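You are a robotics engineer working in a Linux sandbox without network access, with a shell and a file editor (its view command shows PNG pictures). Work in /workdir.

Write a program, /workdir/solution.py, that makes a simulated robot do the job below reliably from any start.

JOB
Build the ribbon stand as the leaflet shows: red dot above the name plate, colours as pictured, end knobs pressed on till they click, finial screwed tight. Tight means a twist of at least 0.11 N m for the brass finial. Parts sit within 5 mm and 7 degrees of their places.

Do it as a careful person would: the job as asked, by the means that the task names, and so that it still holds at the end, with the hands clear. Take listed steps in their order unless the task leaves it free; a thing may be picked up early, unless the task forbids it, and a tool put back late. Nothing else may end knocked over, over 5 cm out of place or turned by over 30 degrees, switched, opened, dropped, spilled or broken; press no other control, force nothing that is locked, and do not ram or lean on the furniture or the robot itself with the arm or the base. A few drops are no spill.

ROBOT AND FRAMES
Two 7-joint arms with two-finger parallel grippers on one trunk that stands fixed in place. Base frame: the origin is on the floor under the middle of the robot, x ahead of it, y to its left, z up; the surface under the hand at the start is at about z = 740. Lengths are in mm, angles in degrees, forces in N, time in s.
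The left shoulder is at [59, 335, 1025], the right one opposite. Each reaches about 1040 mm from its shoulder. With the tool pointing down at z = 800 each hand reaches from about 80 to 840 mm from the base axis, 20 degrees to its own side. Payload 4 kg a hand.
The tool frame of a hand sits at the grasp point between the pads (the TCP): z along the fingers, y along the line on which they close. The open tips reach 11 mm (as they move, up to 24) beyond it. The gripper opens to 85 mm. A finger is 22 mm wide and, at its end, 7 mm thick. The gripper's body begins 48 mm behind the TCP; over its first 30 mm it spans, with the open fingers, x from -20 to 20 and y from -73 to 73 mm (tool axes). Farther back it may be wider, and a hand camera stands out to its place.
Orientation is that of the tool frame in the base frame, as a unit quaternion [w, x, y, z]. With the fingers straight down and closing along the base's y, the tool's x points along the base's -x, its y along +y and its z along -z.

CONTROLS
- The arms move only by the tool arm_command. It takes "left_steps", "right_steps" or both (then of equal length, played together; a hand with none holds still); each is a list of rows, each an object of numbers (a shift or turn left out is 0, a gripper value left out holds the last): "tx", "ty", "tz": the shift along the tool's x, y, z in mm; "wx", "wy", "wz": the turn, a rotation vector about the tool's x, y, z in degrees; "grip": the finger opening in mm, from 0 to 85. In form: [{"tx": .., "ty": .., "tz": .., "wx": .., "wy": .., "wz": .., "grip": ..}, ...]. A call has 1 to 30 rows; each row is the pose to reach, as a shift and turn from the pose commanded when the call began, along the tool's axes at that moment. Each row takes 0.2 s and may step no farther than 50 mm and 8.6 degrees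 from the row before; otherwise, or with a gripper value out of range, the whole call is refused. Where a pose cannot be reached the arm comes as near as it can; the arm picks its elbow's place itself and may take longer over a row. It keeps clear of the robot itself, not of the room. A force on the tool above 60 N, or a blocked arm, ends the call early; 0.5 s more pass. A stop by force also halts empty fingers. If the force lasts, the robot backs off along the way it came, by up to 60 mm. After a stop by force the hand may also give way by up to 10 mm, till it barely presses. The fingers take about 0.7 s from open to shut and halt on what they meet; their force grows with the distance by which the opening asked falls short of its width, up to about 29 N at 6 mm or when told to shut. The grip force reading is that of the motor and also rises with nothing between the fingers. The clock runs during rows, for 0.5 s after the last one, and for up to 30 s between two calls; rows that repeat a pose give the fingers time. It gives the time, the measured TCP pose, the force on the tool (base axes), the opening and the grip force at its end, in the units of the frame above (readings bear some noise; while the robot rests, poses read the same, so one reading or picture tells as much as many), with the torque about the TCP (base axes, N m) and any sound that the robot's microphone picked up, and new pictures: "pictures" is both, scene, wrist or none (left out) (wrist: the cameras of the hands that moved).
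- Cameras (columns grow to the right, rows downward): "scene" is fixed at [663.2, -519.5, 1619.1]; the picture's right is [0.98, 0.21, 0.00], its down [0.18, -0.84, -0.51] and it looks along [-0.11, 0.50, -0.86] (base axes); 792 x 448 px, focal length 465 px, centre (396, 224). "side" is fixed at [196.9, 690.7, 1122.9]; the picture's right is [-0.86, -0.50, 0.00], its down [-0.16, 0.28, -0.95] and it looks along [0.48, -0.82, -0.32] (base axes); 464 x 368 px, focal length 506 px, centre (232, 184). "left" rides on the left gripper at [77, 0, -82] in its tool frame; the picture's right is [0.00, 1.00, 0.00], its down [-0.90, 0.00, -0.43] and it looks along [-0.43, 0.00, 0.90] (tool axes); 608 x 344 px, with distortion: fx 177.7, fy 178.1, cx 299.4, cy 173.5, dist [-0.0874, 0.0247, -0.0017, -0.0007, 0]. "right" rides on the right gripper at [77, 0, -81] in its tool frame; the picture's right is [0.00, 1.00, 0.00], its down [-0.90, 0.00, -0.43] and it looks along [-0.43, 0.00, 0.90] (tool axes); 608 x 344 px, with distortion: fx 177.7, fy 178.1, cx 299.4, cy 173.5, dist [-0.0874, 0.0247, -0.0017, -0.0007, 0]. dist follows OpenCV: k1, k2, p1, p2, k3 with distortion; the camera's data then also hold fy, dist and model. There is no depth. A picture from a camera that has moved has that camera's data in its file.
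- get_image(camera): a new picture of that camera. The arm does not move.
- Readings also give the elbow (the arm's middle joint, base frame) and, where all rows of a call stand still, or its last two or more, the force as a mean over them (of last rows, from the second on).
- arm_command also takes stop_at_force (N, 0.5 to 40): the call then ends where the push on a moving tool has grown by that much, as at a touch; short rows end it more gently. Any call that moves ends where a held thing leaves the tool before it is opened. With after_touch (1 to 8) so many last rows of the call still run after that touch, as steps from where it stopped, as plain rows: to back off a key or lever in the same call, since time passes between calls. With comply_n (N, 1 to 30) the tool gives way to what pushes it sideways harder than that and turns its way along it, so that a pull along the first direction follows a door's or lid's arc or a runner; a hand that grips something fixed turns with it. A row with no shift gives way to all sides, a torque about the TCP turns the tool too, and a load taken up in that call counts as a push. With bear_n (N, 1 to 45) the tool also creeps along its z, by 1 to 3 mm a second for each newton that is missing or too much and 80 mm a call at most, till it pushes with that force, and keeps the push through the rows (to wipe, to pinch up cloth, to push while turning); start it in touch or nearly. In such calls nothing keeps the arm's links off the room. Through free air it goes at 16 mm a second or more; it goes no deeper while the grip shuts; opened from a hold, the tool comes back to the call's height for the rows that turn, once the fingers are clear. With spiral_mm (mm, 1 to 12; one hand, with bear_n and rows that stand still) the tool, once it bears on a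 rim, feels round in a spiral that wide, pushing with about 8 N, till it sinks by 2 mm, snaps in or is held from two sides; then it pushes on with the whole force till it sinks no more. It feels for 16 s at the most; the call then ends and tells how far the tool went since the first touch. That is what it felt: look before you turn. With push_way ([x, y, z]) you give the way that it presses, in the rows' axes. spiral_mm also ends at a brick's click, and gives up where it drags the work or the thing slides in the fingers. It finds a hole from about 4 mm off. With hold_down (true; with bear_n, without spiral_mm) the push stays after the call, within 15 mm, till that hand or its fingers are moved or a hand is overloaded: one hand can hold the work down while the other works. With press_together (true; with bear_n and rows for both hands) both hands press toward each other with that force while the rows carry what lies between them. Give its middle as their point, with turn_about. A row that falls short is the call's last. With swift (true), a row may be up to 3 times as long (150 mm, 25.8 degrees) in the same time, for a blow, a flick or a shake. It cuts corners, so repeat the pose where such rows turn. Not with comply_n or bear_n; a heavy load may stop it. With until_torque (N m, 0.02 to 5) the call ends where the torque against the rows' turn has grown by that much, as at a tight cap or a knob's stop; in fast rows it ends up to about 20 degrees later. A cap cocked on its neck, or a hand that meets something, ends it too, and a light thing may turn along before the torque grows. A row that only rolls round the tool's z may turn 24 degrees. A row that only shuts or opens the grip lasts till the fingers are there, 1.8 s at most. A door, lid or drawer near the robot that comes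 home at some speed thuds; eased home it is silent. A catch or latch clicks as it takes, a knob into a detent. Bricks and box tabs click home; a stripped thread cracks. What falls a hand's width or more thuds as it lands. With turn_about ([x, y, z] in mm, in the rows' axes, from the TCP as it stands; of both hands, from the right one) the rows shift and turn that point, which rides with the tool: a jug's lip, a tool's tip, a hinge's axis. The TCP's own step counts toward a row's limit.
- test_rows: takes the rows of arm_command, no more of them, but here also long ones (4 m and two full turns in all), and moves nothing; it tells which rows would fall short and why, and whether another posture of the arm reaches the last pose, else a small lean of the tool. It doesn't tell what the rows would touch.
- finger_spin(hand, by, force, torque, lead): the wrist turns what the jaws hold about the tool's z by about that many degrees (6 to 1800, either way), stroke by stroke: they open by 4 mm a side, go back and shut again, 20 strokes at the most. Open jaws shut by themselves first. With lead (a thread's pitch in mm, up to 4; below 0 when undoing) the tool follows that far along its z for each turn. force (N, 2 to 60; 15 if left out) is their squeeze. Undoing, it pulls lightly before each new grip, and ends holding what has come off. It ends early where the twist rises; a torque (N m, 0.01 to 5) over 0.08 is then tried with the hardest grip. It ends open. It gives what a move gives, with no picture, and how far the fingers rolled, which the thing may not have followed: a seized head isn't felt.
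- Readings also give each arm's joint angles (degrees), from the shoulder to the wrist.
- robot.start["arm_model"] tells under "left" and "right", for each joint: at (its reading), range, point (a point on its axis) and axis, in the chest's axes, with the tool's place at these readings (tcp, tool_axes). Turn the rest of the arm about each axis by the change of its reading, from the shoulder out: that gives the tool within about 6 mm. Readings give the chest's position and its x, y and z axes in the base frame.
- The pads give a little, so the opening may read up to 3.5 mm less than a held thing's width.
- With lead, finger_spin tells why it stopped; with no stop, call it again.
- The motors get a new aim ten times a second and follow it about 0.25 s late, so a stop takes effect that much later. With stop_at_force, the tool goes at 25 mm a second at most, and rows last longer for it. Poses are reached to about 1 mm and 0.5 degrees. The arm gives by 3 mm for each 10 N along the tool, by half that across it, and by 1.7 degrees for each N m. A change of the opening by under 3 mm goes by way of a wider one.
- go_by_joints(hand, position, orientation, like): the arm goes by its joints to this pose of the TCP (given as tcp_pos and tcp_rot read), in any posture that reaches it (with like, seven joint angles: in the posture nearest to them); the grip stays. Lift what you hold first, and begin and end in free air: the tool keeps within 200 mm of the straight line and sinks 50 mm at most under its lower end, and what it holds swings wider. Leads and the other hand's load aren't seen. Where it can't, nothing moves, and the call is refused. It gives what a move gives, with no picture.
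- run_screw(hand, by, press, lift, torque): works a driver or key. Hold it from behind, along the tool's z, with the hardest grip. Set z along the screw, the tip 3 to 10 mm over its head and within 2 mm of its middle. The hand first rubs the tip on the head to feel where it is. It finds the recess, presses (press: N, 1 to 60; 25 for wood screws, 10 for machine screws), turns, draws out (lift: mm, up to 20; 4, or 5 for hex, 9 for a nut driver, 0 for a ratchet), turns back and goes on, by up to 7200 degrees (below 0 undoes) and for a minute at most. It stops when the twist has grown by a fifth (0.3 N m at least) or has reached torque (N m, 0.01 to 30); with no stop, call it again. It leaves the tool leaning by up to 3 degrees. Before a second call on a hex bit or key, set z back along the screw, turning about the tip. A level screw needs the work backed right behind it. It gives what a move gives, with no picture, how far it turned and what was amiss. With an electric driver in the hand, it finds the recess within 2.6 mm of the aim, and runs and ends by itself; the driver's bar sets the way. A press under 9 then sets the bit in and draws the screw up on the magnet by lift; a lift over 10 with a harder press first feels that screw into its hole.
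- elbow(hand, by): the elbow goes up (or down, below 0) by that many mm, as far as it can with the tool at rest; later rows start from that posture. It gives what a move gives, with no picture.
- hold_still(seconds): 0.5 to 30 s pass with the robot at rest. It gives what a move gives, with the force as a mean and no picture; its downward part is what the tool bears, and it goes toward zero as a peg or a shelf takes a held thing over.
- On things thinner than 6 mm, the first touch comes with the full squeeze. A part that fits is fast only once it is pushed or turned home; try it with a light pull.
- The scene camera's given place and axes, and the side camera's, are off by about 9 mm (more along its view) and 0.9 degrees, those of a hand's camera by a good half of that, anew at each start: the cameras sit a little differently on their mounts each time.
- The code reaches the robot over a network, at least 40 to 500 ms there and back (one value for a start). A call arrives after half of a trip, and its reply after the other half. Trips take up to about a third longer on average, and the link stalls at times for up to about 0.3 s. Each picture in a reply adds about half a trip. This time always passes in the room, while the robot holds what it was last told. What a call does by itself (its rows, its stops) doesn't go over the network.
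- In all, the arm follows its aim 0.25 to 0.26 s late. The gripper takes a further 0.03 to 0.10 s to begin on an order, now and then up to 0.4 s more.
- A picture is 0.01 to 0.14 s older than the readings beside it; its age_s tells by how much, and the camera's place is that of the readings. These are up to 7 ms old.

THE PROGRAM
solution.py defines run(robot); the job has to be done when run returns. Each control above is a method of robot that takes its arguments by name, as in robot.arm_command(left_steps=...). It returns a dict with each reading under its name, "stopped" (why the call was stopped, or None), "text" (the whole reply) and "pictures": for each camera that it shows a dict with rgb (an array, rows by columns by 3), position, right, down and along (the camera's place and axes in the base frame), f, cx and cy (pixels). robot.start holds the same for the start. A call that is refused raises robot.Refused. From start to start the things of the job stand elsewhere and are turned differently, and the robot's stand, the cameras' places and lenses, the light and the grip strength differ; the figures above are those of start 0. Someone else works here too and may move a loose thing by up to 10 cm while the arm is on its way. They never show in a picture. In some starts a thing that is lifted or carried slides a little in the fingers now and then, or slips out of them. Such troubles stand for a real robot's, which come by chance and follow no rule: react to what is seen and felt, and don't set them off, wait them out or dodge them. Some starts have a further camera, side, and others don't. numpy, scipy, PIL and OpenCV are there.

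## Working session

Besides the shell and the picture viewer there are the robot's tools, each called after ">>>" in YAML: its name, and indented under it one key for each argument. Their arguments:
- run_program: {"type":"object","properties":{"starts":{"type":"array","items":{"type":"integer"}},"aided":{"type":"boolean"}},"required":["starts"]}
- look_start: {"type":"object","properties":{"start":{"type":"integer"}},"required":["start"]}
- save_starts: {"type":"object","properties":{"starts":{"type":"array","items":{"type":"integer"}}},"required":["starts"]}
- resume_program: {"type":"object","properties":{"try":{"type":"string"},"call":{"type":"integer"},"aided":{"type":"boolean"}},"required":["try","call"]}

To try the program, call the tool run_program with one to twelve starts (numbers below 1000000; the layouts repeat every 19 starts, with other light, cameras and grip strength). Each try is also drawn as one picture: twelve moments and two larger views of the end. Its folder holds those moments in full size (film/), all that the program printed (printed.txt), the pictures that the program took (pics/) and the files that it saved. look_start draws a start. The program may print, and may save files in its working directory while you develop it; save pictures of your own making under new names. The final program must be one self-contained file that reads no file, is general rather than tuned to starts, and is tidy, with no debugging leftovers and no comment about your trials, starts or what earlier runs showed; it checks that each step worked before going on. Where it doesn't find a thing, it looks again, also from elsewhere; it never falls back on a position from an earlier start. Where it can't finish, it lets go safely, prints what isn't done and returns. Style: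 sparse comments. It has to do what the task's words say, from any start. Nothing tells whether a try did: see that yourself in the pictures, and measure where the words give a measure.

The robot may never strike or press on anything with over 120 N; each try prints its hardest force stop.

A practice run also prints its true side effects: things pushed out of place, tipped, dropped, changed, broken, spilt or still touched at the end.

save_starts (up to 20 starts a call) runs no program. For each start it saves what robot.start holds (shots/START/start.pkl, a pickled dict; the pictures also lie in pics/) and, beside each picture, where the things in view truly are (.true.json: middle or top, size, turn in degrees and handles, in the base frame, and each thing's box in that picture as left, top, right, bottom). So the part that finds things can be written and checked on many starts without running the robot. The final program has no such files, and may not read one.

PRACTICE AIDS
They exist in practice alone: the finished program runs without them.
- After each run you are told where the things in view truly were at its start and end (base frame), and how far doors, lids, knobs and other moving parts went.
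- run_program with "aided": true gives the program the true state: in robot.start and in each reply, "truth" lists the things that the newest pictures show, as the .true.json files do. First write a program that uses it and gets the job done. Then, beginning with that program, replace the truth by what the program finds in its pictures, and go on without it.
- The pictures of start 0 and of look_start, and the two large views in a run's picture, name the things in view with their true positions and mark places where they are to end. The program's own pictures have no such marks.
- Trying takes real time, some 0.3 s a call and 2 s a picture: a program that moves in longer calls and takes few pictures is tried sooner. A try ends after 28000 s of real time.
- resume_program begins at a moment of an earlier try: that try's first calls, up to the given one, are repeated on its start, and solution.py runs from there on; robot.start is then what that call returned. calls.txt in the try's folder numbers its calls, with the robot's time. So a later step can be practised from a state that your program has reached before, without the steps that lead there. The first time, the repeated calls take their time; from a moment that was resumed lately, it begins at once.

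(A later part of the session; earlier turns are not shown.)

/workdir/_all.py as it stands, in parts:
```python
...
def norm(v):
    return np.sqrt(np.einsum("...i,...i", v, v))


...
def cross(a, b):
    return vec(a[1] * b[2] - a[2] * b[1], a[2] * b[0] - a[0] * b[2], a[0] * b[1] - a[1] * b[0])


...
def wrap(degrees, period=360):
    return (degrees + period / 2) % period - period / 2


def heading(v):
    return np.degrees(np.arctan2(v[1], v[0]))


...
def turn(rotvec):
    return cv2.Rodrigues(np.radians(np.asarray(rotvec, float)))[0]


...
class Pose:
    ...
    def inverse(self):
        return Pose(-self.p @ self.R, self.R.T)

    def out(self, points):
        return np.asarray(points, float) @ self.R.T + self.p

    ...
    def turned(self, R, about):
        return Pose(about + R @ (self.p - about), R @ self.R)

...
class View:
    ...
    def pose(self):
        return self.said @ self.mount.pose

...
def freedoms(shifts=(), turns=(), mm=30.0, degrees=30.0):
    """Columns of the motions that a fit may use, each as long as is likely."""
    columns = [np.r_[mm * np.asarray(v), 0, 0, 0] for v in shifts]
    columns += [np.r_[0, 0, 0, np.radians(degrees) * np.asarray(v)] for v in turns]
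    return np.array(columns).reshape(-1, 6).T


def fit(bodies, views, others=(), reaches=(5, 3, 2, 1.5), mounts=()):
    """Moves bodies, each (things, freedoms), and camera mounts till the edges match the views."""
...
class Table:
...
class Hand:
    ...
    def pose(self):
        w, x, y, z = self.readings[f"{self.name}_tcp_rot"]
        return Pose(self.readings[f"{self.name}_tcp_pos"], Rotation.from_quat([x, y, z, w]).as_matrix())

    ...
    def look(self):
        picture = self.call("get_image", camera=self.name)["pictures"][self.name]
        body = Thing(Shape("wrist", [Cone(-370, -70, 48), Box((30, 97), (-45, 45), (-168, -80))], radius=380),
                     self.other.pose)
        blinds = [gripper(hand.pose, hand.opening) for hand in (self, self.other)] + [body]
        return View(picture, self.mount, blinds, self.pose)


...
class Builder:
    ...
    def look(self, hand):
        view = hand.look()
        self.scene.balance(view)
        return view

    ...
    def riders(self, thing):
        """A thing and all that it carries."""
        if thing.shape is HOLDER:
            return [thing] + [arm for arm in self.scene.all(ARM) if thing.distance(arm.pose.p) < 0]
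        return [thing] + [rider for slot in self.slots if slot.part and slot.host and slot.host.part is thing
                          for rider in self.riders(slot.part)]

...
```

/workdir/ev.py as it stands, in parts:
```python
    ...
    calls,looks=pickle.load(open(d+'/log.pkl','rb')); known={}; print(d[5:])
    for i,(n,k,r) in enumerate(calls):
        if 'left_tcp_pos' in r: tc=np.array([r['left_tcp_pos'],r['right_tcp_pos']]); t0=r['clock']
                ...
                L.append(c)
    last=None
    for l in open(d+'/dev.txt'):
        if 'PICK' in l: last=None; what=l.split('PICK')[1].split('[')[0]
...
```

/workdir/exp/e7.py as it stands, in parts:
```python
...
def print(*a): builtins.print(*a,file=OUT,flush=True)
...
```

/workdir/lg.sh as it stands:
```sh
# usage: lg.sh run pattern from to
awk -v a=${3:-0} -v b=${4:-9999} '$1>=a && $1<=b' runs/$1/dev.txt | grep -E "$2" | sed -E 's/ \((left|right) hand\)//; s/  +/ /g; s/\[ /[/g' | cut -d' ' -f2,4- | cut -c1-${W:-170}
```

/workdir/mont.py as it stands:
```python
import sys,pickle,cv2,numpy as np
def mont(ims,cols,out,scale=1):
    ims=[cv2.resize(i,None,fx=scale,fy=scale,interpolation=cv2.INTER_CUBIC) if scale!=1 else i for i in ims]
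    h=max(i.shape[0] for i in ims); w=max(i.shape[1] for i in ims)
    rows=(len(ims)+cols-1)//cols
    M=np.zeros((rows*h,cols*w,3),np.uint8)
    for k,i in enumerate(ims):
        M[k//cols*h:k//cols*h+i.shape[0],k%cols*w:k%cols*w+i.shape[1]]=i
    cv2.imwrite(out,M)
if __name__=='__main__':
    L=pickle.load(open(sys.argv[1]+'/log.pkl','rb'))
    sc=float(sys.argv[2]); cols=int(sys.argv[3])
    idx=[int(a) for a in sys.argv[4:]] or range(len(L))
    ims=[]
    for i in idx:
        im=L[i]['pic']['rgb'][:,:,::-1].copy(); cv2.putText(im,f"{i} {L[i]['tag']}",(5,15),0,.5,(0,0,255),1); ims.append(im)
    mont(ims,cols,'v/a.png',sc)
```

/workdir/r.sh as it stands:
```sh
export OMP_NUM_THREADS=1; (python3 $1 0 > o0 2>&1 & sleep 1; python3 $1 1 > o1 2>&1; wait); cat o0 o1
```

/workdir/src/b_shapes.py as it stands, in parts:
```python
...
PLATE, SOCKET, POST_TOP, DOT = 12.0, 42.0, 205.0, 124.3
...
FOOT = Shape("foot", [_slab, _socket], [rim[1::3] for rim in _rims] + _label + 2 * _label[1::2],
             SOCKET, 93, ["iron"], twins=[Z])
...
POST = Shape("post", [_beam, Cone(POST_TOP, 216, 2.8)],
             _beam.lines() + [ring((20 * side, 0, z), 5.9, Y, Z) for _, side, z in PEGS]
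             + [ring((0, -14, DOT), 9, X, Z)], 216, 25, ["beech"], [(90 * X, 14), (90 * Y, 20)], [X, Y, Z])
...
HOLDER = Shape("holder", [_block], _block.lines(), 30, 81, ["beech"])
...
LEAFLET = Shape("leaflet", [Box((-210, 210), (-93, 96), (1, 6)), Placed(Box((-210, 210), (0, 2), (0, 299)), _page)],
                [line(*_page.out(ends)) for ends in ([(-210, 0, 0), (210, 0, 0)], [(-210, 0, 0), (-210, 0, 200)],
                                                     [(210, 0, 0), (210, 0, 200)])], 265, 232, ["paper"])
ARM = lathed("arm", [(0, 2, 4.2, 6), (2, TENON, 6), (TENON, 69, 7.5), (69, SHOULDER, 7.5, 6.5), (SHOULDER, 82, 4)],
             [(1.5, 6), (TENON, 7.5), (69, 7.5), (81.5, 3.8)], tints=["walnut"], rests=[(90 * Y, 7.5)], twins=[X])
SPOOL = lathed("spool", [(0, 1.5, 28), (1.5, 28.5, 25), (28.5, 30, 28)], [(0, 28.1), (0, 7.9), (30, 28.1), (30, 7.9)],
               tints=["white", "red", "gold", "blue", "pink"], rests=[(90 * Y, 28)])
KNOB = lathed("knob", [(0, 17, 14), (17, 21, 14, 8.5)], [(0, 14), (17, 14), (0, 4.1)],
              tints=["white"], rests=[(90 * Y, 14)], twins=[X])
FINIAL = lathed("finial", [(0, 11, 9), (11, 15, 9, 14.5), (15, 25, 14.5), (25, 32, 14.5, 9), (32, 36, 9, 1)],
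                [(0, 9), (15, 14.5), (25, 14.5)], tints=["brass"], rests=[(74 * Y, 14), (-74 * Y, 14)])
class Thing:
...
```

```bash
cd /workdir && cat > push.py <<'E'
import pickle,sys,glob,re,numpy as np
np.set_printoptions(precision=1,suppress=True)
what=sys.argv[2] if len(sys.argv)>2 else 'arm'
for d in sorted(glob.glob('runs/%s_*'%sys.argv[1])):
    calls,looks=pickle.load(open(d+'/log.pkl','rb')); out=[]; slot=''; skip=0
    for l in open(d+'/dev.txt'):
        if 'REFUSED' in l: skip+=1
        if '=====' in l:
            slot=l.split('=====')[1].strip()
            if slot.startswith(what) or (what=='spool' and len(slot.split())==2): out.append('|'+slot.split()[-2][0] if ' ' in slot else '|')
            else: slot=''
        if slot and 'feel<push_home' in l:
            r=calls[int(l.split()[0])-1-skip][2]; h='left' if l.split()[2]=='l' else 'right'; tc=np.array(r[h+'_tcp_pos'])
            T=r['truth']; P=[t for t in T if 'post' in t['name']]; nm={'arm':'spool arm','spool':'ribbon spool'}.get(what,what)
            A=sorted([t for t in T if nm in t['name']],key=lambda t:np.linalg.norm(tc-t['centre']))
            if not P or not A: out.append('?'); continue
            p,a=P[0],A[0]; v=np.array(a['centre'])-p['centre']
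            gap=np.hypot(*v[:2])-v[2]*np.radians(p['tilt'])*.93-{'arm':31,'knob':70.5,'spool':35}.get(what,0)
            if what=='post': gap=p['centre'][2]-860
            if what=='finial': gap=a['centre'][2]-981
            out.append('%.0f(%+.0f)%s'%(gap,r[h+'_contact_force'][2],'!' if 'heard' in l else ''))
    print(d[9:],' '.join(out))
E
python3 push.py 010; python3 push.py 011; python3 push.py 011 knob;  python3 push.py 011 post | tr '\n' ' '; python3 push.py 011 finial | tr '\n' ' '
python3 - <<'E'
s=open('/workdir/ev.py').read()
a=s.index("    for i,(n,k,r) in"); b=s.index("    last=None\n")
open('/workdir/ev.py','w').write(s[:a]+s[b:])
E
python3 ev.py 011 | cut -c1-130 | sed 's/TROUBLE the/!/' | awk '/^011/{n=0} {if(n++<7)print}' | sed -n '8,$p'
```

```text
start10 |p 8(-1) 8(-0) 6(-1) 6(-0) -5(+0) |b -3(-0) |g 0(-2) |r 1(-0)
start13 |p
start2 
start9 |p -5(-1) |b -3(+0) |g 1(-0) |r 26(+0) 16(+0) 2(+0)
start0 
start1 |p -3(-1) |b -2(-0) |g 7(+0) 6(+2) 10(+1) 9(+0) 15(-0) 13(-0) 0(+0) |r 32(+0) 22(-0) 26(+1) 13(+1) 25(+1) 14(+1) 26(-0) 22(+2) 2(-0)
start11 |p -5(-1) |b -2(+2) |g 0(+2) |r 2(-1)
start12 |p -1(+0) |b |b -3(-0) |g 27(+0) 0(+0) |r |r 27(+0) 24(+1) 1(-0)
start14 |p 10(+0) 4(-0) 23(+1) 23(+2) 25(+1) 24(+0) 4(+2) 3(+3) |b |b -2(+1) |g 30(+1) 30(+1) 30(-0) 30(+0) 28(+3) 28(+1) 7(+1) 0(+0) |r 3(-0)
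start16 |p -2(+2) |b -2(-1) |g 12(-0) 11(-1) 0(+0) |r 3(+0)
start3 |p 22(+2) 11(+1) -2(+3) |b 27(+2) 27(+1) -2(+2) |g 27(+1) 27(+0) 29(+0) 29(+0) 29(+2) 28(+1) 0(+0) |r 2(-0)
start4 |p -5(-2) |b 1(+0) |g 0(-3) |r 9(-1) 9(-1) 11(-1) 10(+0) 24(-4) 16(-2) 3(-2)
start5 |p -5(+0) |b 9(+0) 9(+0) 11(+0) 11(-0) -2(+0) |g 27(+0) 18(+1) 2(-0) |r 26(+0) 2(+0)
start6 |p 22(-1) 17(-2) 13(-4) 7(-2) 14(-2) 13(-4) 25(-1) 21(-2) 12(-4) 1(-1) |b 3(-3) |g 30(+0) 28(-1) 27(-2) 27(-1) 16(-1) 13(-2) 30(-0) 30(-0) 25(-1) 16(-3) 18(-2) 10(-3) |g 25(-3) 18(-3) 27(-4) 17(-2) 17(-2) 11(-3) 30(-0) 30(+0) 17(-2) 8(-2) 26(-2) 15(-2) |g 14(-3) 10(-3) 24(-2) 19(-2) 8(-3) 5(-2) |g |g
start7 |p 23(+3) 23(+2) 23(+1) 23(+1) 24(+2) 24(+2) -5(+1) |b 25(+2) 25(+0) -2(+1) |g 0(+0) |r 2(-1)
start8 
start0 
start1 |r 4(+1)! |g 3(+2)! |b -1(-1)! |p -3(+1)!
start11 |r 2(-0)! |g 2(+2)! |b 1(-0)! |p -4(+1)!
start12 |r 3(-0)! |g 2(+2)! |b -1(-1)! |p -2(+1)!
start14 |r 3(+0)! |g 2(-0)! |b -0(+2)! |p -3(+1)!
start16 |r 3(+0)! |g 2(-1)! |b -0(+1)! |p -2(-0)!
start3 |r 2(+0)! |g 3(+1)! |b -1(+1)! |p -2(+2)!
start4 |r 5(-2)! |g 3(-0)! |b 0(-1)! |p -3(+0)!
start5 
start6 
start7 |r 4(-1)! |g 3(+0)! |b -1(-0)! |p -3(-1)!
start8 
start0  start1 | 26(-2) 0(+1) start11 | 0(+0) start12 | 27(-2) 26(+0) 0(+0) start14 | 0(+1) start16 | 0(+0) start3 | 0(+0) start4 | 0(-0) start5 | 0(+0) start6 | 0(-0) start7 | 0(+1) start8 | 0(+1) start0  start1 | 0(+1) start11 | 0(-1) start12 | 0(+0) start14 | 0(+0) start16 | 0(+0) start3 | 0(+0) start4 | 0(+0) start5 | 0(+1) start6 | | 0(+1) start7 | 0(+1) start8 | | | | | 011_start1
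   slide  arm left grip 1  156 540.1 load ERR [ 1.1 -1.3 2.5] yaw -155.0/-179.8 tilt 91/90.5
   slide  arm left grip 1  163 553.7 load ERR [ 1.4 -1. 3.3] yaw -164.0/-179.6 tilt 91/90.5
   slide  knob right grip 0  367 1034.7 load ERR [ 0.1 -0.7 0.9] yaw 175.0/-179.3 tilt 93/89.9
011_start11
011_start12
   101 397.5 ! left hand did not get through (out of reach)
   155 531.9 ! left hand did not get through (out of reach)
   196 626.6 ! red spool is not where it was
011_start14
   129 477.3 ! arm is not where it was
011_start16
   slide  arm left grip 0  125 475.5 load ERR [-0.5 -0.4 3.3] yaw 7.0/-174.0 tilt 90/89.6
011_start3
   slide  gold spool right grip 3  222 743.1 load ERR [ 3.2 0.5 -0.8] yaw -4.0/173.9 tilt 89/89.7
   246 802.3 ! blue spool was not between the fingers
011_start4
   32 79.8 ! foot is not where it was
   slide  red spool left grip 0  210 691.7 load ERR [ 2.9 2.3 -1.5] yaw -28.0/119.6 tilt 69/70.5
   slide  red spool left grip 0  211 695.4 load ERR [-1.1 2.5 -1.8] yaw 0.0/179.3 tilt 90/91.2
   slide  red spool left grip 0  215 705.8 load ERR [-0.2 3.8 0.6] yaw 8.0/179.3 tilt 87/90.8
011_start5
   slide  pink spool right grip 0  275 866.4 load ERR [ 1.3 0.3 53.9] yaw -11.0/-0.0 tilt 0/0.2
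   275 866.4 ! pink spool slipped out of the fingers
   297 916.3 ! pink spool is not where it was
   320 974.2 ! pink spool is not where it was
   343 1025.1 ! pink spool is not where it was
   364 1075.5 ! pink spool is not where it was
011_start6
   slide  foot right grip 0  39 90.3 load ERR [ 0.1 -0.8 -2.9] yaw 90.0/90.3 tilt 1/0.4
   67 152.7 ! finial is not where it was
   222 655.9 ! arm for the gold spool does not go on
   292 799.4 ! arm for the gold spool does not go on
   343 906.8 ! arm did not stay on
   387 1013.9 ! arm was not between the fingers
011_start7
   slide  knob right grip 0  361 1130.8 load ERR [-0.4 -2.1 -0.7] yaw -173.0/179.6 tilt 93/89.7
011_start8
   50 132.0 ! finial is not where it was
   72 195.3 ! finial is not where it was
   92 250.7 ! finial is not where it was
   113 307.6 ! finial is not where it was
   133 363.2 ! finial is not where it was
```

```bash
cd /workdir; sed -i "s/gap=np.hypot(\*v\[:2\])-v/gap=np.hypot(*v[:2])+v/" push.py; for s in 6 7 14; do echo == $s; W=120 sh lg.sh 011_start$s "=====|confirm (arm|post)|hold arm|push_home" 90 400 | sed -n '/arm for/,$p' | sed 's/feel<push_home<insert//; s/confirm //; s/True agree//' | head -19; done
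```

```text
== 6
102 ===== arm for the pink spool
105 arm  0.73/104 moved 1.2 0.0 ERR [-0.8 0.6 0. ] yaw -85.0/95.6 tilt 0/0.0
113 post  0.66/322 moved 0.4 0.4 ERR [-1.1 0. 2.1] yaw 91.0/89.8 tilt 0/0.4
113 hold arm agree 0.55/124 moved 1.4 0.2 ERR [-0.4 0.2 -0.6] yaw -7.0/149.4 tilt 90/90.3
115 l  [506.9 90.5 942.8] n30 off [-0.1 29.9 -1.2] 0.5 el 31 F [0.1 -0.3 -1.1] w 14.9 row 13: FSTOP
116 l  [506.6 85.6 943. ] n22 off [-0.3 27.9 -1. ] 0.3 el 27 F [0.2 -0.2 -2.3] w 14.9 row 6: FSTOP 
120 post  0.68/322 moved 0.9 0.3 ERR [-0.6 -0. 2.1] yaw 90.0/89.6 tilt 0/0.5
120 hold arm agree 0.58/124 moved 0.4 0.2 ERR [-0.2 0.9 -0.3] yaw 70.0/85.8 tilt 90/90.2
122 l  [507.9 82.1 943.1] n30 off [0.5 21.3 -1. ] 0.4 el 26 F [1. -0.7 -3.6] w 14.9 row 17: FSTOP 
123 l  [507.7 76.3 942.8] n17 off [0.3 18.4 -1.4] 0.3 el 26 F [-0.1 1.4 -2.1] w 14.9 row 7: FSTOP 
127 post  0.62/322 moved 0.5 0.2 ERR [0.1 -0.2 2.1] yaw 90.0/89.4 tilt 0/0.6
127 hold arm agree 0.54/123 moved 0.3 0.0 ERR [-0.3 0.7 -1.2] yaw 45.0/94.2 tilt 90/90.5
129 l  [507.1 82.8 943.1] n30 off [-0.2 21.8 -0.7] 0.4 el 25 F [0.1 0.3 -2. ] w 14.9 row 17: FSTOP 
130 l  [506.9 81.9 943.1] n17 off [-0.3 23.8 -0.8] 0.4 el 27 F [-0.2 -0.7 -3.9] w 14.9 row 3: FSTOP
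134 post  0.68/322 moved 0.7 0.4 ERR [0.1 -0.1 2.1] yaw 90.0/89.2 tilt 0/0.4
134 hold arm agree 0.57/123 moved 0.2 0.2 ERR [-0. 0. -0.5] yaw 33.0/112.8 tilt 90/90.5
136 l  [508.6 93.7 944.5] n30 off [0.9 32.7 0.6] 0.1 el 24 F [-0.3 0.5 -1.1] w 14.9 row 11: FSTOP 
137 l  [508.6 90.6 942.6] n24 off [0.9 32.6 -1.3] 0.1 el 24 F [1. 0.8 -2.2] w 14.9 row 5: FSTOP 
141 post  0.71/323 moved 0.3 0.2 ERR [-0.9 -0.1 2.1] yaw 90.0/89.1 tilt 0/0.4
== 7
91 ===== arm for the pink spool
95 arm  0.69/104 moved 2.0 0.0 ERR [-2.3 -0.1 0. ] yaw -81.0/9.3 tilt 0/0.0
105 post  0.85/351 moved 0.4 0.4 ERR [0.9 -0.1 -0.1] yaw -89.0/-90.5 tilt 0/0.1
105 hold arm agree 0.64/132 moved 2.0 0.4 ERR [0.2 -1.7 -0.2] yaw 179.0/177.3 tilt 90/90.5
107 r  [580.8 39.7 943.4] n30 off [-0.3 -32. 0.5] 0.4 el 10 F [0.6 -0.7 3. ] w 14.6 row 11: FSTOP 
108 r  [581.1 39.7 943.2] n24 off [-0.1 -34.9 0.3] 0.6 el 8 F [-0.1 -1.6 2.3] w 14.6 row 3: FSTOP 
112 post  0.84/352 moved 1.1 0.2 ERR [0. -0.7 -0.1] yaw -90.0/-90.4 tilt 0/0.1
112 hold arm agree 0.63/132 moved 0.2 0.1 ERR [0. -1.1 -0.2] yaw 179.0/179.7 tilt 90/89.9
114 r  [580.6 39.4 943.4] n30 off [0.2 -31.9 0.4] 0.2 el 10 F [0.4 -1.4 0.8] w 14.6 row 11: FSTOP 
115 r  [580.9 39.7 943.7] n24 off [0.4 -34.5 0.7] 0.2 el 10 F [-0.3 -1.1 1.1] w 14.6 row 3: FSTOP 
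119 post  0.84/352 moved 0.1 0.2 ERR [0.1 -0.7 -0.1] yaw -90.0/-90.2 tilt 0/0.1
119 hold arm agree 0.61/133 moved 0.3 0.1 ERR [0.5 -1.2 -0.2] yaw 180.0/-179.4 tilt 90/89.8
121 r  [580.4 38.4 942.6] n30 off [-0.2 -32.9 -0.6] 0.0 el 8 F [-1.3 -0.8 1.5] w 14.6 row 11: FSTOP
122 r  [580.4 38.7 943.3] n24 off [-0.2 -35.6 0.1] 0.2 el 8 F [0.5 -0.9 1.6] w 14.6 row 4: FSTOP 
126 post  0.85/352 moved 0.1 0.1 ERR [0.2 -0.6 -0.1] yaw -90.0/-90.1 tilt 0/0.1
126 hold arm agree 0.56/133 moved 0.4 0.1 ERR [0.3 -1. 0.5] yaw 180.0/-178.8 tilt 90/89.7
128 r  [581.4 67.1 943.7] n30 off [0.6 -4.4 0.2] 0.2 el 7 F [0. -1.3 0.9] w 14.6 row 30: FSTOP 
132 post  0.80/319 moved 0.5 0.2 ERR [0.2 -0.4 -0.1] yaw -90.0/-90.0 tilt 0/0.1
132 arm  0.73/166 moved 0.1 1.2 ERR [-0.3 -0.4 0.2] yaw -180.0/83.2 tilt 92/91.0
== 14
124 ===== arm for the blue spool
129 arm False agree 0.29/104 moved 0.0 0.0 ERR [0.7 -0.5 -0. ] yaw -72.0/107.7 tilt 0/0.0
139 ===== arm for the blue spool
142 arm  0.66/105 moved 1.3 0.0 ERR [-0.5 -0.2 -0. ] yaw -72.0/107.8 tilt 0/0.0
152 post  0.86/270 moved 0.6 0.3 ERR [-0.1 -0.7 -0.2] yaw 105.0/105.4 tilt 0/0.4
152 hold arm agree 0.57/130 moved 0.6 0.1 ERR [0.1 -0.4 -0.4] yaw -165.0/15.1 tilt 90/89.9
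154 r  [460.3 -0.3 906.8] n30 off [1.8 -4. 1.1] 0.4 el 136 F [-0.6 -1.5 0.7] w 14.7 row 30: FSTOP 
158 post  0.81/242 moved 0.3 0.2 ERR [-0.3 -0.7 -0.2] yaw 105.0/105.5 tilt 0/0.3
158 arm  0.74/163 moved 0.8 2.0 ERR [-0.4 -0.2 0.1] yaw -165.0/-82.0 tilt 92/91.8
158 ===== arm for the gold spool
162 arm  0.71/42 moved 1.1 0.0 ERR [-0.3 -0.3 -0. ] yaw -73.0/107.8 tilt 0/0.0
173 post  0.78/116 moved 0.8 0.6 ERR [-0.7 -0.1 -0.2] yaw 105.0/105.4 tilt 0/0.9
173 hold arm agree 0.63/117 moved 0.2 0.2 ERR [0. 0.5 -1. ] yaw -165.0/14.8 tilt 90/89.5
175 l  [425.1 122.8 863.7] n30 off [-11.5 34.2 -0.1] 0.2 el 76 F [0.5 1.6 0.9] w 14.8 row 8: FSTOP 
176 l  [425.6 122.9 863.7] n27 off [-11.8 37.1 -0.2] 0.3 el 80 F [-1.1 0.7 0.9] w 14.8 row 3: FSTOP
180 post  0.79/118 moved 0.5 0.4 ERR [-1. 0.1 -0.2] yaw 105.0/105.3 tilt 0/1.2
180 hold arm agree 0.67/116 moved 0.1 0.0 ERR [1.2 0.9 -0.8] yaw -164.0/15.9 tilt 91/90.5
182 l  [425.7 123.1 863.7] n30 off [-10.6 34.3 0. ] 0.1 el 77 F [-0.3 1.7 -0.4] w 14.8 row 9: FSTOP
183 l  [425.6 123. 863.8] n26 off [-11.5 37. 0.1] 0.1 el 76 F [0.1 0.2 0.1] w 14.8 row 3: FSTOP 
```

```bash
cd /workdir && W=150 sh lg.sh 011_start0 . 30 39; echo; W=150 sh lg.sh 011_start3 . 238 246 | grep -v pic\ ; echo; sh lg.sh 011_start8 "finial" 49 72;  sh lg.sh 011_start5 "pink" 270 297; echo; W=330 sh lg.sh 011_start12 "out of reach|red spool" 99 200 | head -12; sh lg.sh 011_start12 elbow | head -5
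```

```text
30 r move<travel<park [388.8 -471.1 1110. ] n10 off [-1.2 -1.1 0. ] 0.2 el 38 F [-0.6 -0.6 -0.7] w 85.1 
31 l grip<pick_up<place_foot [390.4 470.4 1107.1] n2 off [0.4 -0.7 0.2] 0.2 el 43 F [0.3 -0.3 0.3] w 67.2 
32 l move<travel<pick_up [615.7 -40.7 841.9] n18 off [-1.2 0.2 -0.8] 0.4 el 15 F [0.5 0.4 0.1] w 67.2 
33 pic left look<look<pick_up #10
33 confirm foot True agree 0.78/243 moved 0.1 0.2 ERR [0. 0.2 0. ] yaw -46.0/-46.2 tilt 0/0.0
34 l move<pick_up<place_foot [617.4 -40.4 823.3] n4 off [0.4 0.4 0.6] 0.3 el 17 F [-0.2 0.8 0.5] w 67.2 
35 l feel<pick_up<place_foot [617.8 -40.6 777.5] n11 off [0.8 0.2 -0.2] 0.3 el 16 F [0.2 -0.7 0.3] w 67.2 
36 l grip<pick_up<place_foot [617.1 -41.3 778.2] n2 off [-0.3 -0.6 0.6] 0.4 el 15 F [-0.7 -1.7 -0.1] w 42.6 
37 l move<shift<pick_up [604.1 -32.6 778.1] n11 off [-13.2 8.4 -64.8] 3.7 el 17 F [1.5 -0.3 -8.8] w 42.6 row 11: the arm was blocked ['stops so far: 1
37 load ERR [-0.1 -0.6 -0. ] yaw -46.0/-46.1 tilt 0/3.7
37 TROUBLE the left hand did not get through (stopped in row 11: the arm was blocked; the commanded pose is now the measured one)
38 l move<travel<set_down [595.4 -34.3 780. ] n9 off [-15. 11.7 -63.2] 5.3 el 35 F [-0.6 -0.3 -6.3] w 43.2 row 9: the arm was blocked ['stops so far: 
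38 load ERR [0.5 0.3 -0.1] yaw -1.0/-0.5 tilt 2/5.3
38 TROUBLE the left hand did not get through (stopped in row 9: the arm was blocked; the commanded pose is now the measured one)
39 l move<travel<set_down [592.5 -36.6 780.5] n5 off [-17.9 9.4 -62.7] 5.2 el 34 F [-0.3 0.8 -6.8] w 42.8 row 5: the arm was blocked ['stops so far: 3
39 load ERR [0.8 0.2 0.4] yaw 0.0/-0.1 tilt 2/5.2
39 TROUBLE the left hand did not get through (stopped in row 5: the arm was blocked; the commanded pose is now the measured one)

238 r grip<pick_up<fetch [522.3 113.8 856.6] n2 off [0.4 0.1 -0.4] 0.2 el 32 F [0.1 -0.2 -0.2] w 80.5 
239 r move<travel<pick_up [246.2 -220.6 925.8] n30 off [-0. -0.4 -0.2] 0.3 el 95 F [0. 0.3 -1. ] w 80.5 
240 r move<travel<pick_up [563.3 -274.1 828.5] n12 off [-0.3 -0.8 -2.1] 0.3 el 97 F [0.4 0.7 0.7] w 80.5 
241 confirm blue spool True agree 1.00/91 moved 1.1 0.0 ERR [0.3 0.3 0. ] yaw 87.0/0.0 tilt 0/0.0
242 r move<pick_up<fetch [564.5 -273.7 811.2] n4 off [0.4 0.6 0.6] 0.4 el 98 F [0.2 -0.1 0.4] w 80.5 
243 r feel<pick_up<fetch [564.1 -274. 766.7] n11 off [0. 0.3 1.1] 0.4 el 94 F [-1. -0.5 0.8] w 80.5 
244 r grip<pick_up<fetch [564.2 -274. 767. ] n2 off [0.1 0.1 0.8] 0.3 el 94 F [-0.5 0.1 0.3] w 0.2 
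245 r grip<pick_up<fetch [564.2 -274. 767. ] n2 off [0.1 0.1 0.4] 0.1 el 94 F [-1.3 0.1 0.6] w 80.7 
246 r move<shift<pick_up [565. -274.2 832. ] n7 off [0.8 -0.2 0.2] 0.1 el 98 F [-0.6 -0.3 0.8] w 80.7 
246 TROUBLE the blue spool was not between the fingers

50 confirm finial False agree 0.01/86 moved 0.0 0.0 ERR [54.5 -0.2 0. ] yaw -85.0/0.0 tilt 0/0.0
50 TROUBLE the finial is not where it was
60 confirm finial False agree 0.00/301 moved 0.0 0.0 ERR [54.5 -0.2 0. ] yaw -85.0/0.0 tilt 0/0.0
67 ===== finial
67 PICK finial left grip 5 [494. -284.3 749.4]
72 confirm finial False agree 0.11/115 moved 0.0 0.0 ERR [-1.6 -9.3 -3.4] yaw -85.0/98.4 tilt 0/73.1
72 TROUBLE the finial is not where it was
271 confirm pink spool True agree 1.00/91 moved 0.3 0.0 ERR [-0.3 0.1 0. ] yaw -9.0/0.0 tilt 0/0.0
275 TROUBLE the pink spool slipped out of the fingers
286 confirm pink spool False agree 0.03/289 moved 0.0 0.0 ERR [1.3 0.3 53.9] yaw -11.0/-0.0 tilt 0/0.2
294 ===== pink spool
294 PICK pink spool right grip 1 [350.4 -354.2 770.4]
297 confirm pink spool False agree 0.10/120 moved 0.0 0.0 ERR [-6.6 -18.4 12.5] yaw -11.0/-106.4 tilt 0/78.8
297 TROUBLE the pink spool is not where it was

101 l move<travel<pick_up [160.7 373. 959.5] n28 off [-179.6 -0.1 83.7] 98.3 el 61 F [-0.2 -0.4 -0.7] w 38.9 ["left hand out of reach, approached as far as the arm can: row 10 (row 10: the arm would meet the robot's body; short by 9.0 mm and 2.0 degrees)"]
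101 TROUBLE the left hand did not get through (out of reach)
110 confirm red spool True agree 0.79/411 moved 0.1 0.0 ERR [-0.4 0.2 0. ] yaw -52.0/0.0 tilt 0/0.0
151 ===== arm for the red spool
155 l move<travel<pick_up [138. 362.8 914.1] n26 off [-269.9 -27.5 38.3] 68.4 el 43 F [-0.4 0.3 -0.3] w 39.4 ["left hand out of reach, approached as far as the arm can: row 12 (row 12: the arm would meet the robot's body; short by 5.0 mm and 3.0 degrees)"]
155 TROUBLE the left hand did not get through (out of reach)
164 confirm red spool True agree 0.78/411 moved 0.0 0.0 ERR [-0.4 0.2 0. ] yaw -52.0/0.0 tilt 0/0.0
164 ===== arm for the red spool
190 ===== red spool
190 PICK red spool left grip 1 [692.6 -280.8 740. ]
196 confirm red spool False agree 0.00/91 moved 0.0 0.0 ERR [51.6 -15.8 0. ] yaw -52.0/0.0 tilt 0/0.0
196 TROUBLE the red spool is not where it was
14 l raise_elbow<travel<survey [479.4 129.9 1050.4] el 32 F [0.1 -0.4 -0.4] w 85.4 
27 r raise_elbow<travel<survey [480. -131.7 1049.9] el 20 F [0.5 0.5 0.7] w 85.2 
130 l raise_elbow<travel<park [436.9 230.7 905.9] el 143 F [0.4 0.4 0.7] w 39.4 
152 r raise_elbow<travel<park [441.9 1.3 864.4] el 16 F [0.3 0.3 -0.5] w 39.7 
191 r raise_elbow<travel<park [321.8 68.4 865.5] el 17 F [-0.4 -0.1 1.3] w 85.2 
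```

```bash
cd /workdir
cat > off.py <<'E'
from dev import *
BY={s.name:s for s in(FOOT,POST,HOLDER,LEAFLET,ARM,SPOOL,KNOB,FINIAL)}
class Dummy:
    class Refused(Exception): pass
class Run:
    def __init__(s,d):
        s.d=d=d if '/' in d else '/workdir/runs/'+d; s.calls,s.looks=pickle.load(open(d+'/log.pkl','rb'))
        s.files=[f for f in sorted(glob.glob(d+'/pics/*.png'),key=lambda f:int(f.split('/')[-1].split('_')[0])) if '/000_' not in f]
        s.who={};slot=None
        for l in open(d+'/dev.txt'):
            if '=====' in l: slot=l.split('=====')[1].strip()
            if '  pic ' in l: s.who[int(l.split('#')[1])]=(l.split()[4].split('<')[-1],slot)
    def builder(s,i):
        L=s.looks[i]; r=Dummy(); r.start=L['readings']; b=Builder(r)
        b.scene.things=T=[Thing(BY[n],Pose(p,R),c) for n,p,R,c in L['things']]
        p,half,yaw=L['table']; b.scene.table=Table(p[:2],2*half,yaw)
        for sl,k in zip(b.slots,L['slots']): sl.part=None if k is None else T[k]; sl.done=k is not None
        for h,(k,p,R,lever) in zip(b.hands,L['hands']):
            h.mount.pose=Pose(p,R); h.mount.lever=lever
            if k is not None: h.load=T[k]; h.hold=h.pose.inverse()@h.load.pose; h.width=h.opening
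        return b
    def view(s,b,i):
        L=s.looks[i]; h=b.hands[L['hand']=='right']; pic=dict(s.calls[L['call']][2]['pictures'][h.name]); pic['rgb']=cv2.imread(s.files[i])[:,:,::-1]
        h.readings.update(L['readings']); h.robot.get_image=lambda camera:{'pictures':{camera:pic},'text':''}
        v=b.look(h); v.raw=pic['rgb']; return v
    def at(s,n): return [i for i,L in enumerate(s.looks) if L['n']>=n][0]
    def true(s,i,thing):
        nm={'arm':'spool arm','spool':'ribbon spool'}.get(thing.shape.name,thing.shape.name)
        L=[t for t in s.looks[i]['truth']+s.looks[i-1]['truth'] if nm in t['name']]
        return min(L,key=lambda t:norm(thing.middle-t['centre'])) if L else None
def runs(pat): return [d for p in pat.split(',') for d in sorted(glob.glob('/workdir/runs/%s_*'%p))]
E
cat > t2.py <<'E'
from off import *
res={}
for d in runs('010,011')[int(sys.argv[1])::2]:
    R=Run(d)
    for i in range(len(R.looks)-1):
        if R.who[i][0]=='insert' and R.looks[i+1]['n']==R.looks[i]['n']+1 and R.who[i][1] not in('post',):
            b=R.builder(i)
            if not any(h.load for h in b.hands): continue
            V=[R.view(b,i),R.view(b,i+1)]; post=b.post.part; t=R.true(i+1,post)
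            if not t: continue
            if b.finial.part: b.finial.seat=Pose(POST_TOP*Z)
            slot=[s for s in b.slots if s.name==R.who[i][1]][0]; kind=slot.shape.name
            if slot.host.shape is ARM: slot=slot.host
            TP=Pose((*t['centre'][:2],752),turn(t['yaw']*Z)); th=(TP@slot.seat).out((0,0,slot.lead))
            saved=[x.pose for x in b.scene.things]
            for name in('old','rigid','whole','tilt'):
                for x,p in zip(b.scene.things,saved): x.pose=p
                if name!='old':
                    for s in b.slots[1:]:
                        if s.part: s.part.pose=s.pose if s.shape is not SPOOL else s.pose@Pose(2*Z)
                        if s.part and s.shape is ARM: s.part.pose=s.pose.turned(turn(1.9*cross(Z,s.pose.axis)),s.pose.out((0,0,15)))
                if name=='old': fit([(b.riders(post),np.hstack([freedoms((X,Y),(X,Y),2,.5),freedoms((),(Z,),degrees=.3)]))],V,b.scene.things)
                if name=='rigid': fit([(b.riders(post),freedoms((X,Y),(Z,),2,.5))],V,b.scene.things)
                if name=='whole': fit([(b.riders(b.foot.part),freedoms((X,Y),(Z,),2,.5))],V,b.scene.things)
                if name=='tilt': fit([(b.riders(post),freedoms((X,Y),(X,Y,Z),2,.2))],V,b.scene.things)
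                res.setdefault((kind,name),[]).append(np.r_[(slot.pose.out((0,0,slot.lead))-th)@TP.R,wrap(heading(post.pose.R[:,0])-t['yaw'])])
for k,v in res.items(): v=np.array(v); print(k,len(v),'rms',np.sqrt((v**2).mean(0)),'max',abs(v).max(0))
E
time sh r.sh t2.py
```

```text
('finial', 'old') 6 rms [0.31 0.44 0.28 0.3 ] max [0.65 0.74 0.63 0.56]
('finial', 'rigid') 6 rms [0.26 0.47 0.   0.31] max [0.4  0.84 0.   0.52]
('finial', 'whole') 6 rms [0.23 0.5  0.   0.44] max [0.45 0.83 0.   0.79]
('finial', 'tilt') 6 rms [0.27 0.47 0.   0.36] max [0.47 0.83 0.   0.48]
('arm', 'old') 44 rms [0.48 0.45 0.35 0.49] max [1.   1.46 0.83 1.53]
('arm', 'rigid') 44 rms [0.52 0.25 0.   0.46] max [1.38 0.6  0.   0.9 ]
('arm', 'whole') 44 rms [0.46 0.38 0.   0.62] max [1.25 0.82 0.   1.35]
('arm', 'tilt') 44 rms [0.51 0.25 0.03 0.58] max [1.23 0.65 0.08 1.42]
('spool', 'old') 23 rms [0.63 0.57 0.35 0.38] max [1.26 1.06 0.71 0.72]
('spool', 'rigid') 23 rms [0.64 0.54 0.   0.47] max [1.32 1.11 0.   0.85]
('spool', 'whole') 23 rms [0.58 0.55 0.   0.47] max [1.22 1.06 0.   0.93]
('spool', 'tilt') 23 rms [0.65 0.56 0.04 0.54] max [1.37 1.27 0.1  0.99]
('knob', 'old') 21 rms [1.49 0.53 0.57 0.33] max [2.88 1.46 1.02 0.68]
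('knob', 'rigid') 21 rms [0.85 1.13 0.   0.72] max [1.44 2.61 0.   1.59]
('knob', 'whole') 21 rms [0.63 0.83 0.   0.52] max [1.14 1.32 0.   0.84]
('knob', 'tilt') 21 rms [0.85 1.06 0.05 0.65] max [1.74 2.69 0.09 1.21]
('finial', 'old') 7 rms [0.33 0.49 1.08 0.37] max [0.58 0.7  2.07 0.67]
('finial', 'rigid') 7 rms [0.33 0.41 0.   0.31] max [0.57 0.55 0.   0.46]
('finial', 'whole') 7 rms [0.32 0.41 0.   0.33] max [0.46 0.58 0.   0.64]
('finial', 'tilt') 7 rms [0.34 0.42 0.   0.37] max [0.57 0.54 0.   0.77]
('arm', 'old') 55 rms [0.43 0.54 1.4  0.66] max [1.4  1.31 2.17 1.24]
('arm', 'rigid') 55 rms [0.39 0.49 0.   0.56] max [1.28 1.9  0.   1.53]
('arm', 'whole') 55 rms [0.38 0.55 0.   0.59] max [1.16 1.28 0.   1.55]
('arm', 'tilt') 55 rms [0.39 0.42 0.05 0.54] max [1.14 0.91 0.11 1.73]
('spool', 'old') 21 rms [0.52 0.7  0.76 0.56] max [0.92 1.18 1.51 1.04]
('spool', 'rigid') 21 rms [0.52 0.61 0.   0.37] max [1.03 0.99 0.   0.9 ]
('spool', 'whole') 21 rms [0.48 0.63 0.   0.39] max [0.92 1.08 0.   0.78]
('spool', 'tilt') 21 rms [0.53 0.62 0.03 0.29] max [1.04 1.08 0.06 0.68]
('knob', 'old') 20 rms [0.86 0.7  0.73 0.49] max [1.66 1.35 1.56 1.08]
('knob', 'rigid') 20 rms [0.89 0.79 0.   0.46] max [1.58 1.22 0.   1.16]
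('knob', 'whole') 20 rms [0.73 0.63 0.   0.41] max [1.36 1.07 0.   1.04]
('knob', 'tilt') 20 rms [0.94 0.72 0.07 0.29] max [1.8  1.49 0.13 0.6 ]
real	0m52.285s
user	1m35.996s
sys	0m0.555s
```

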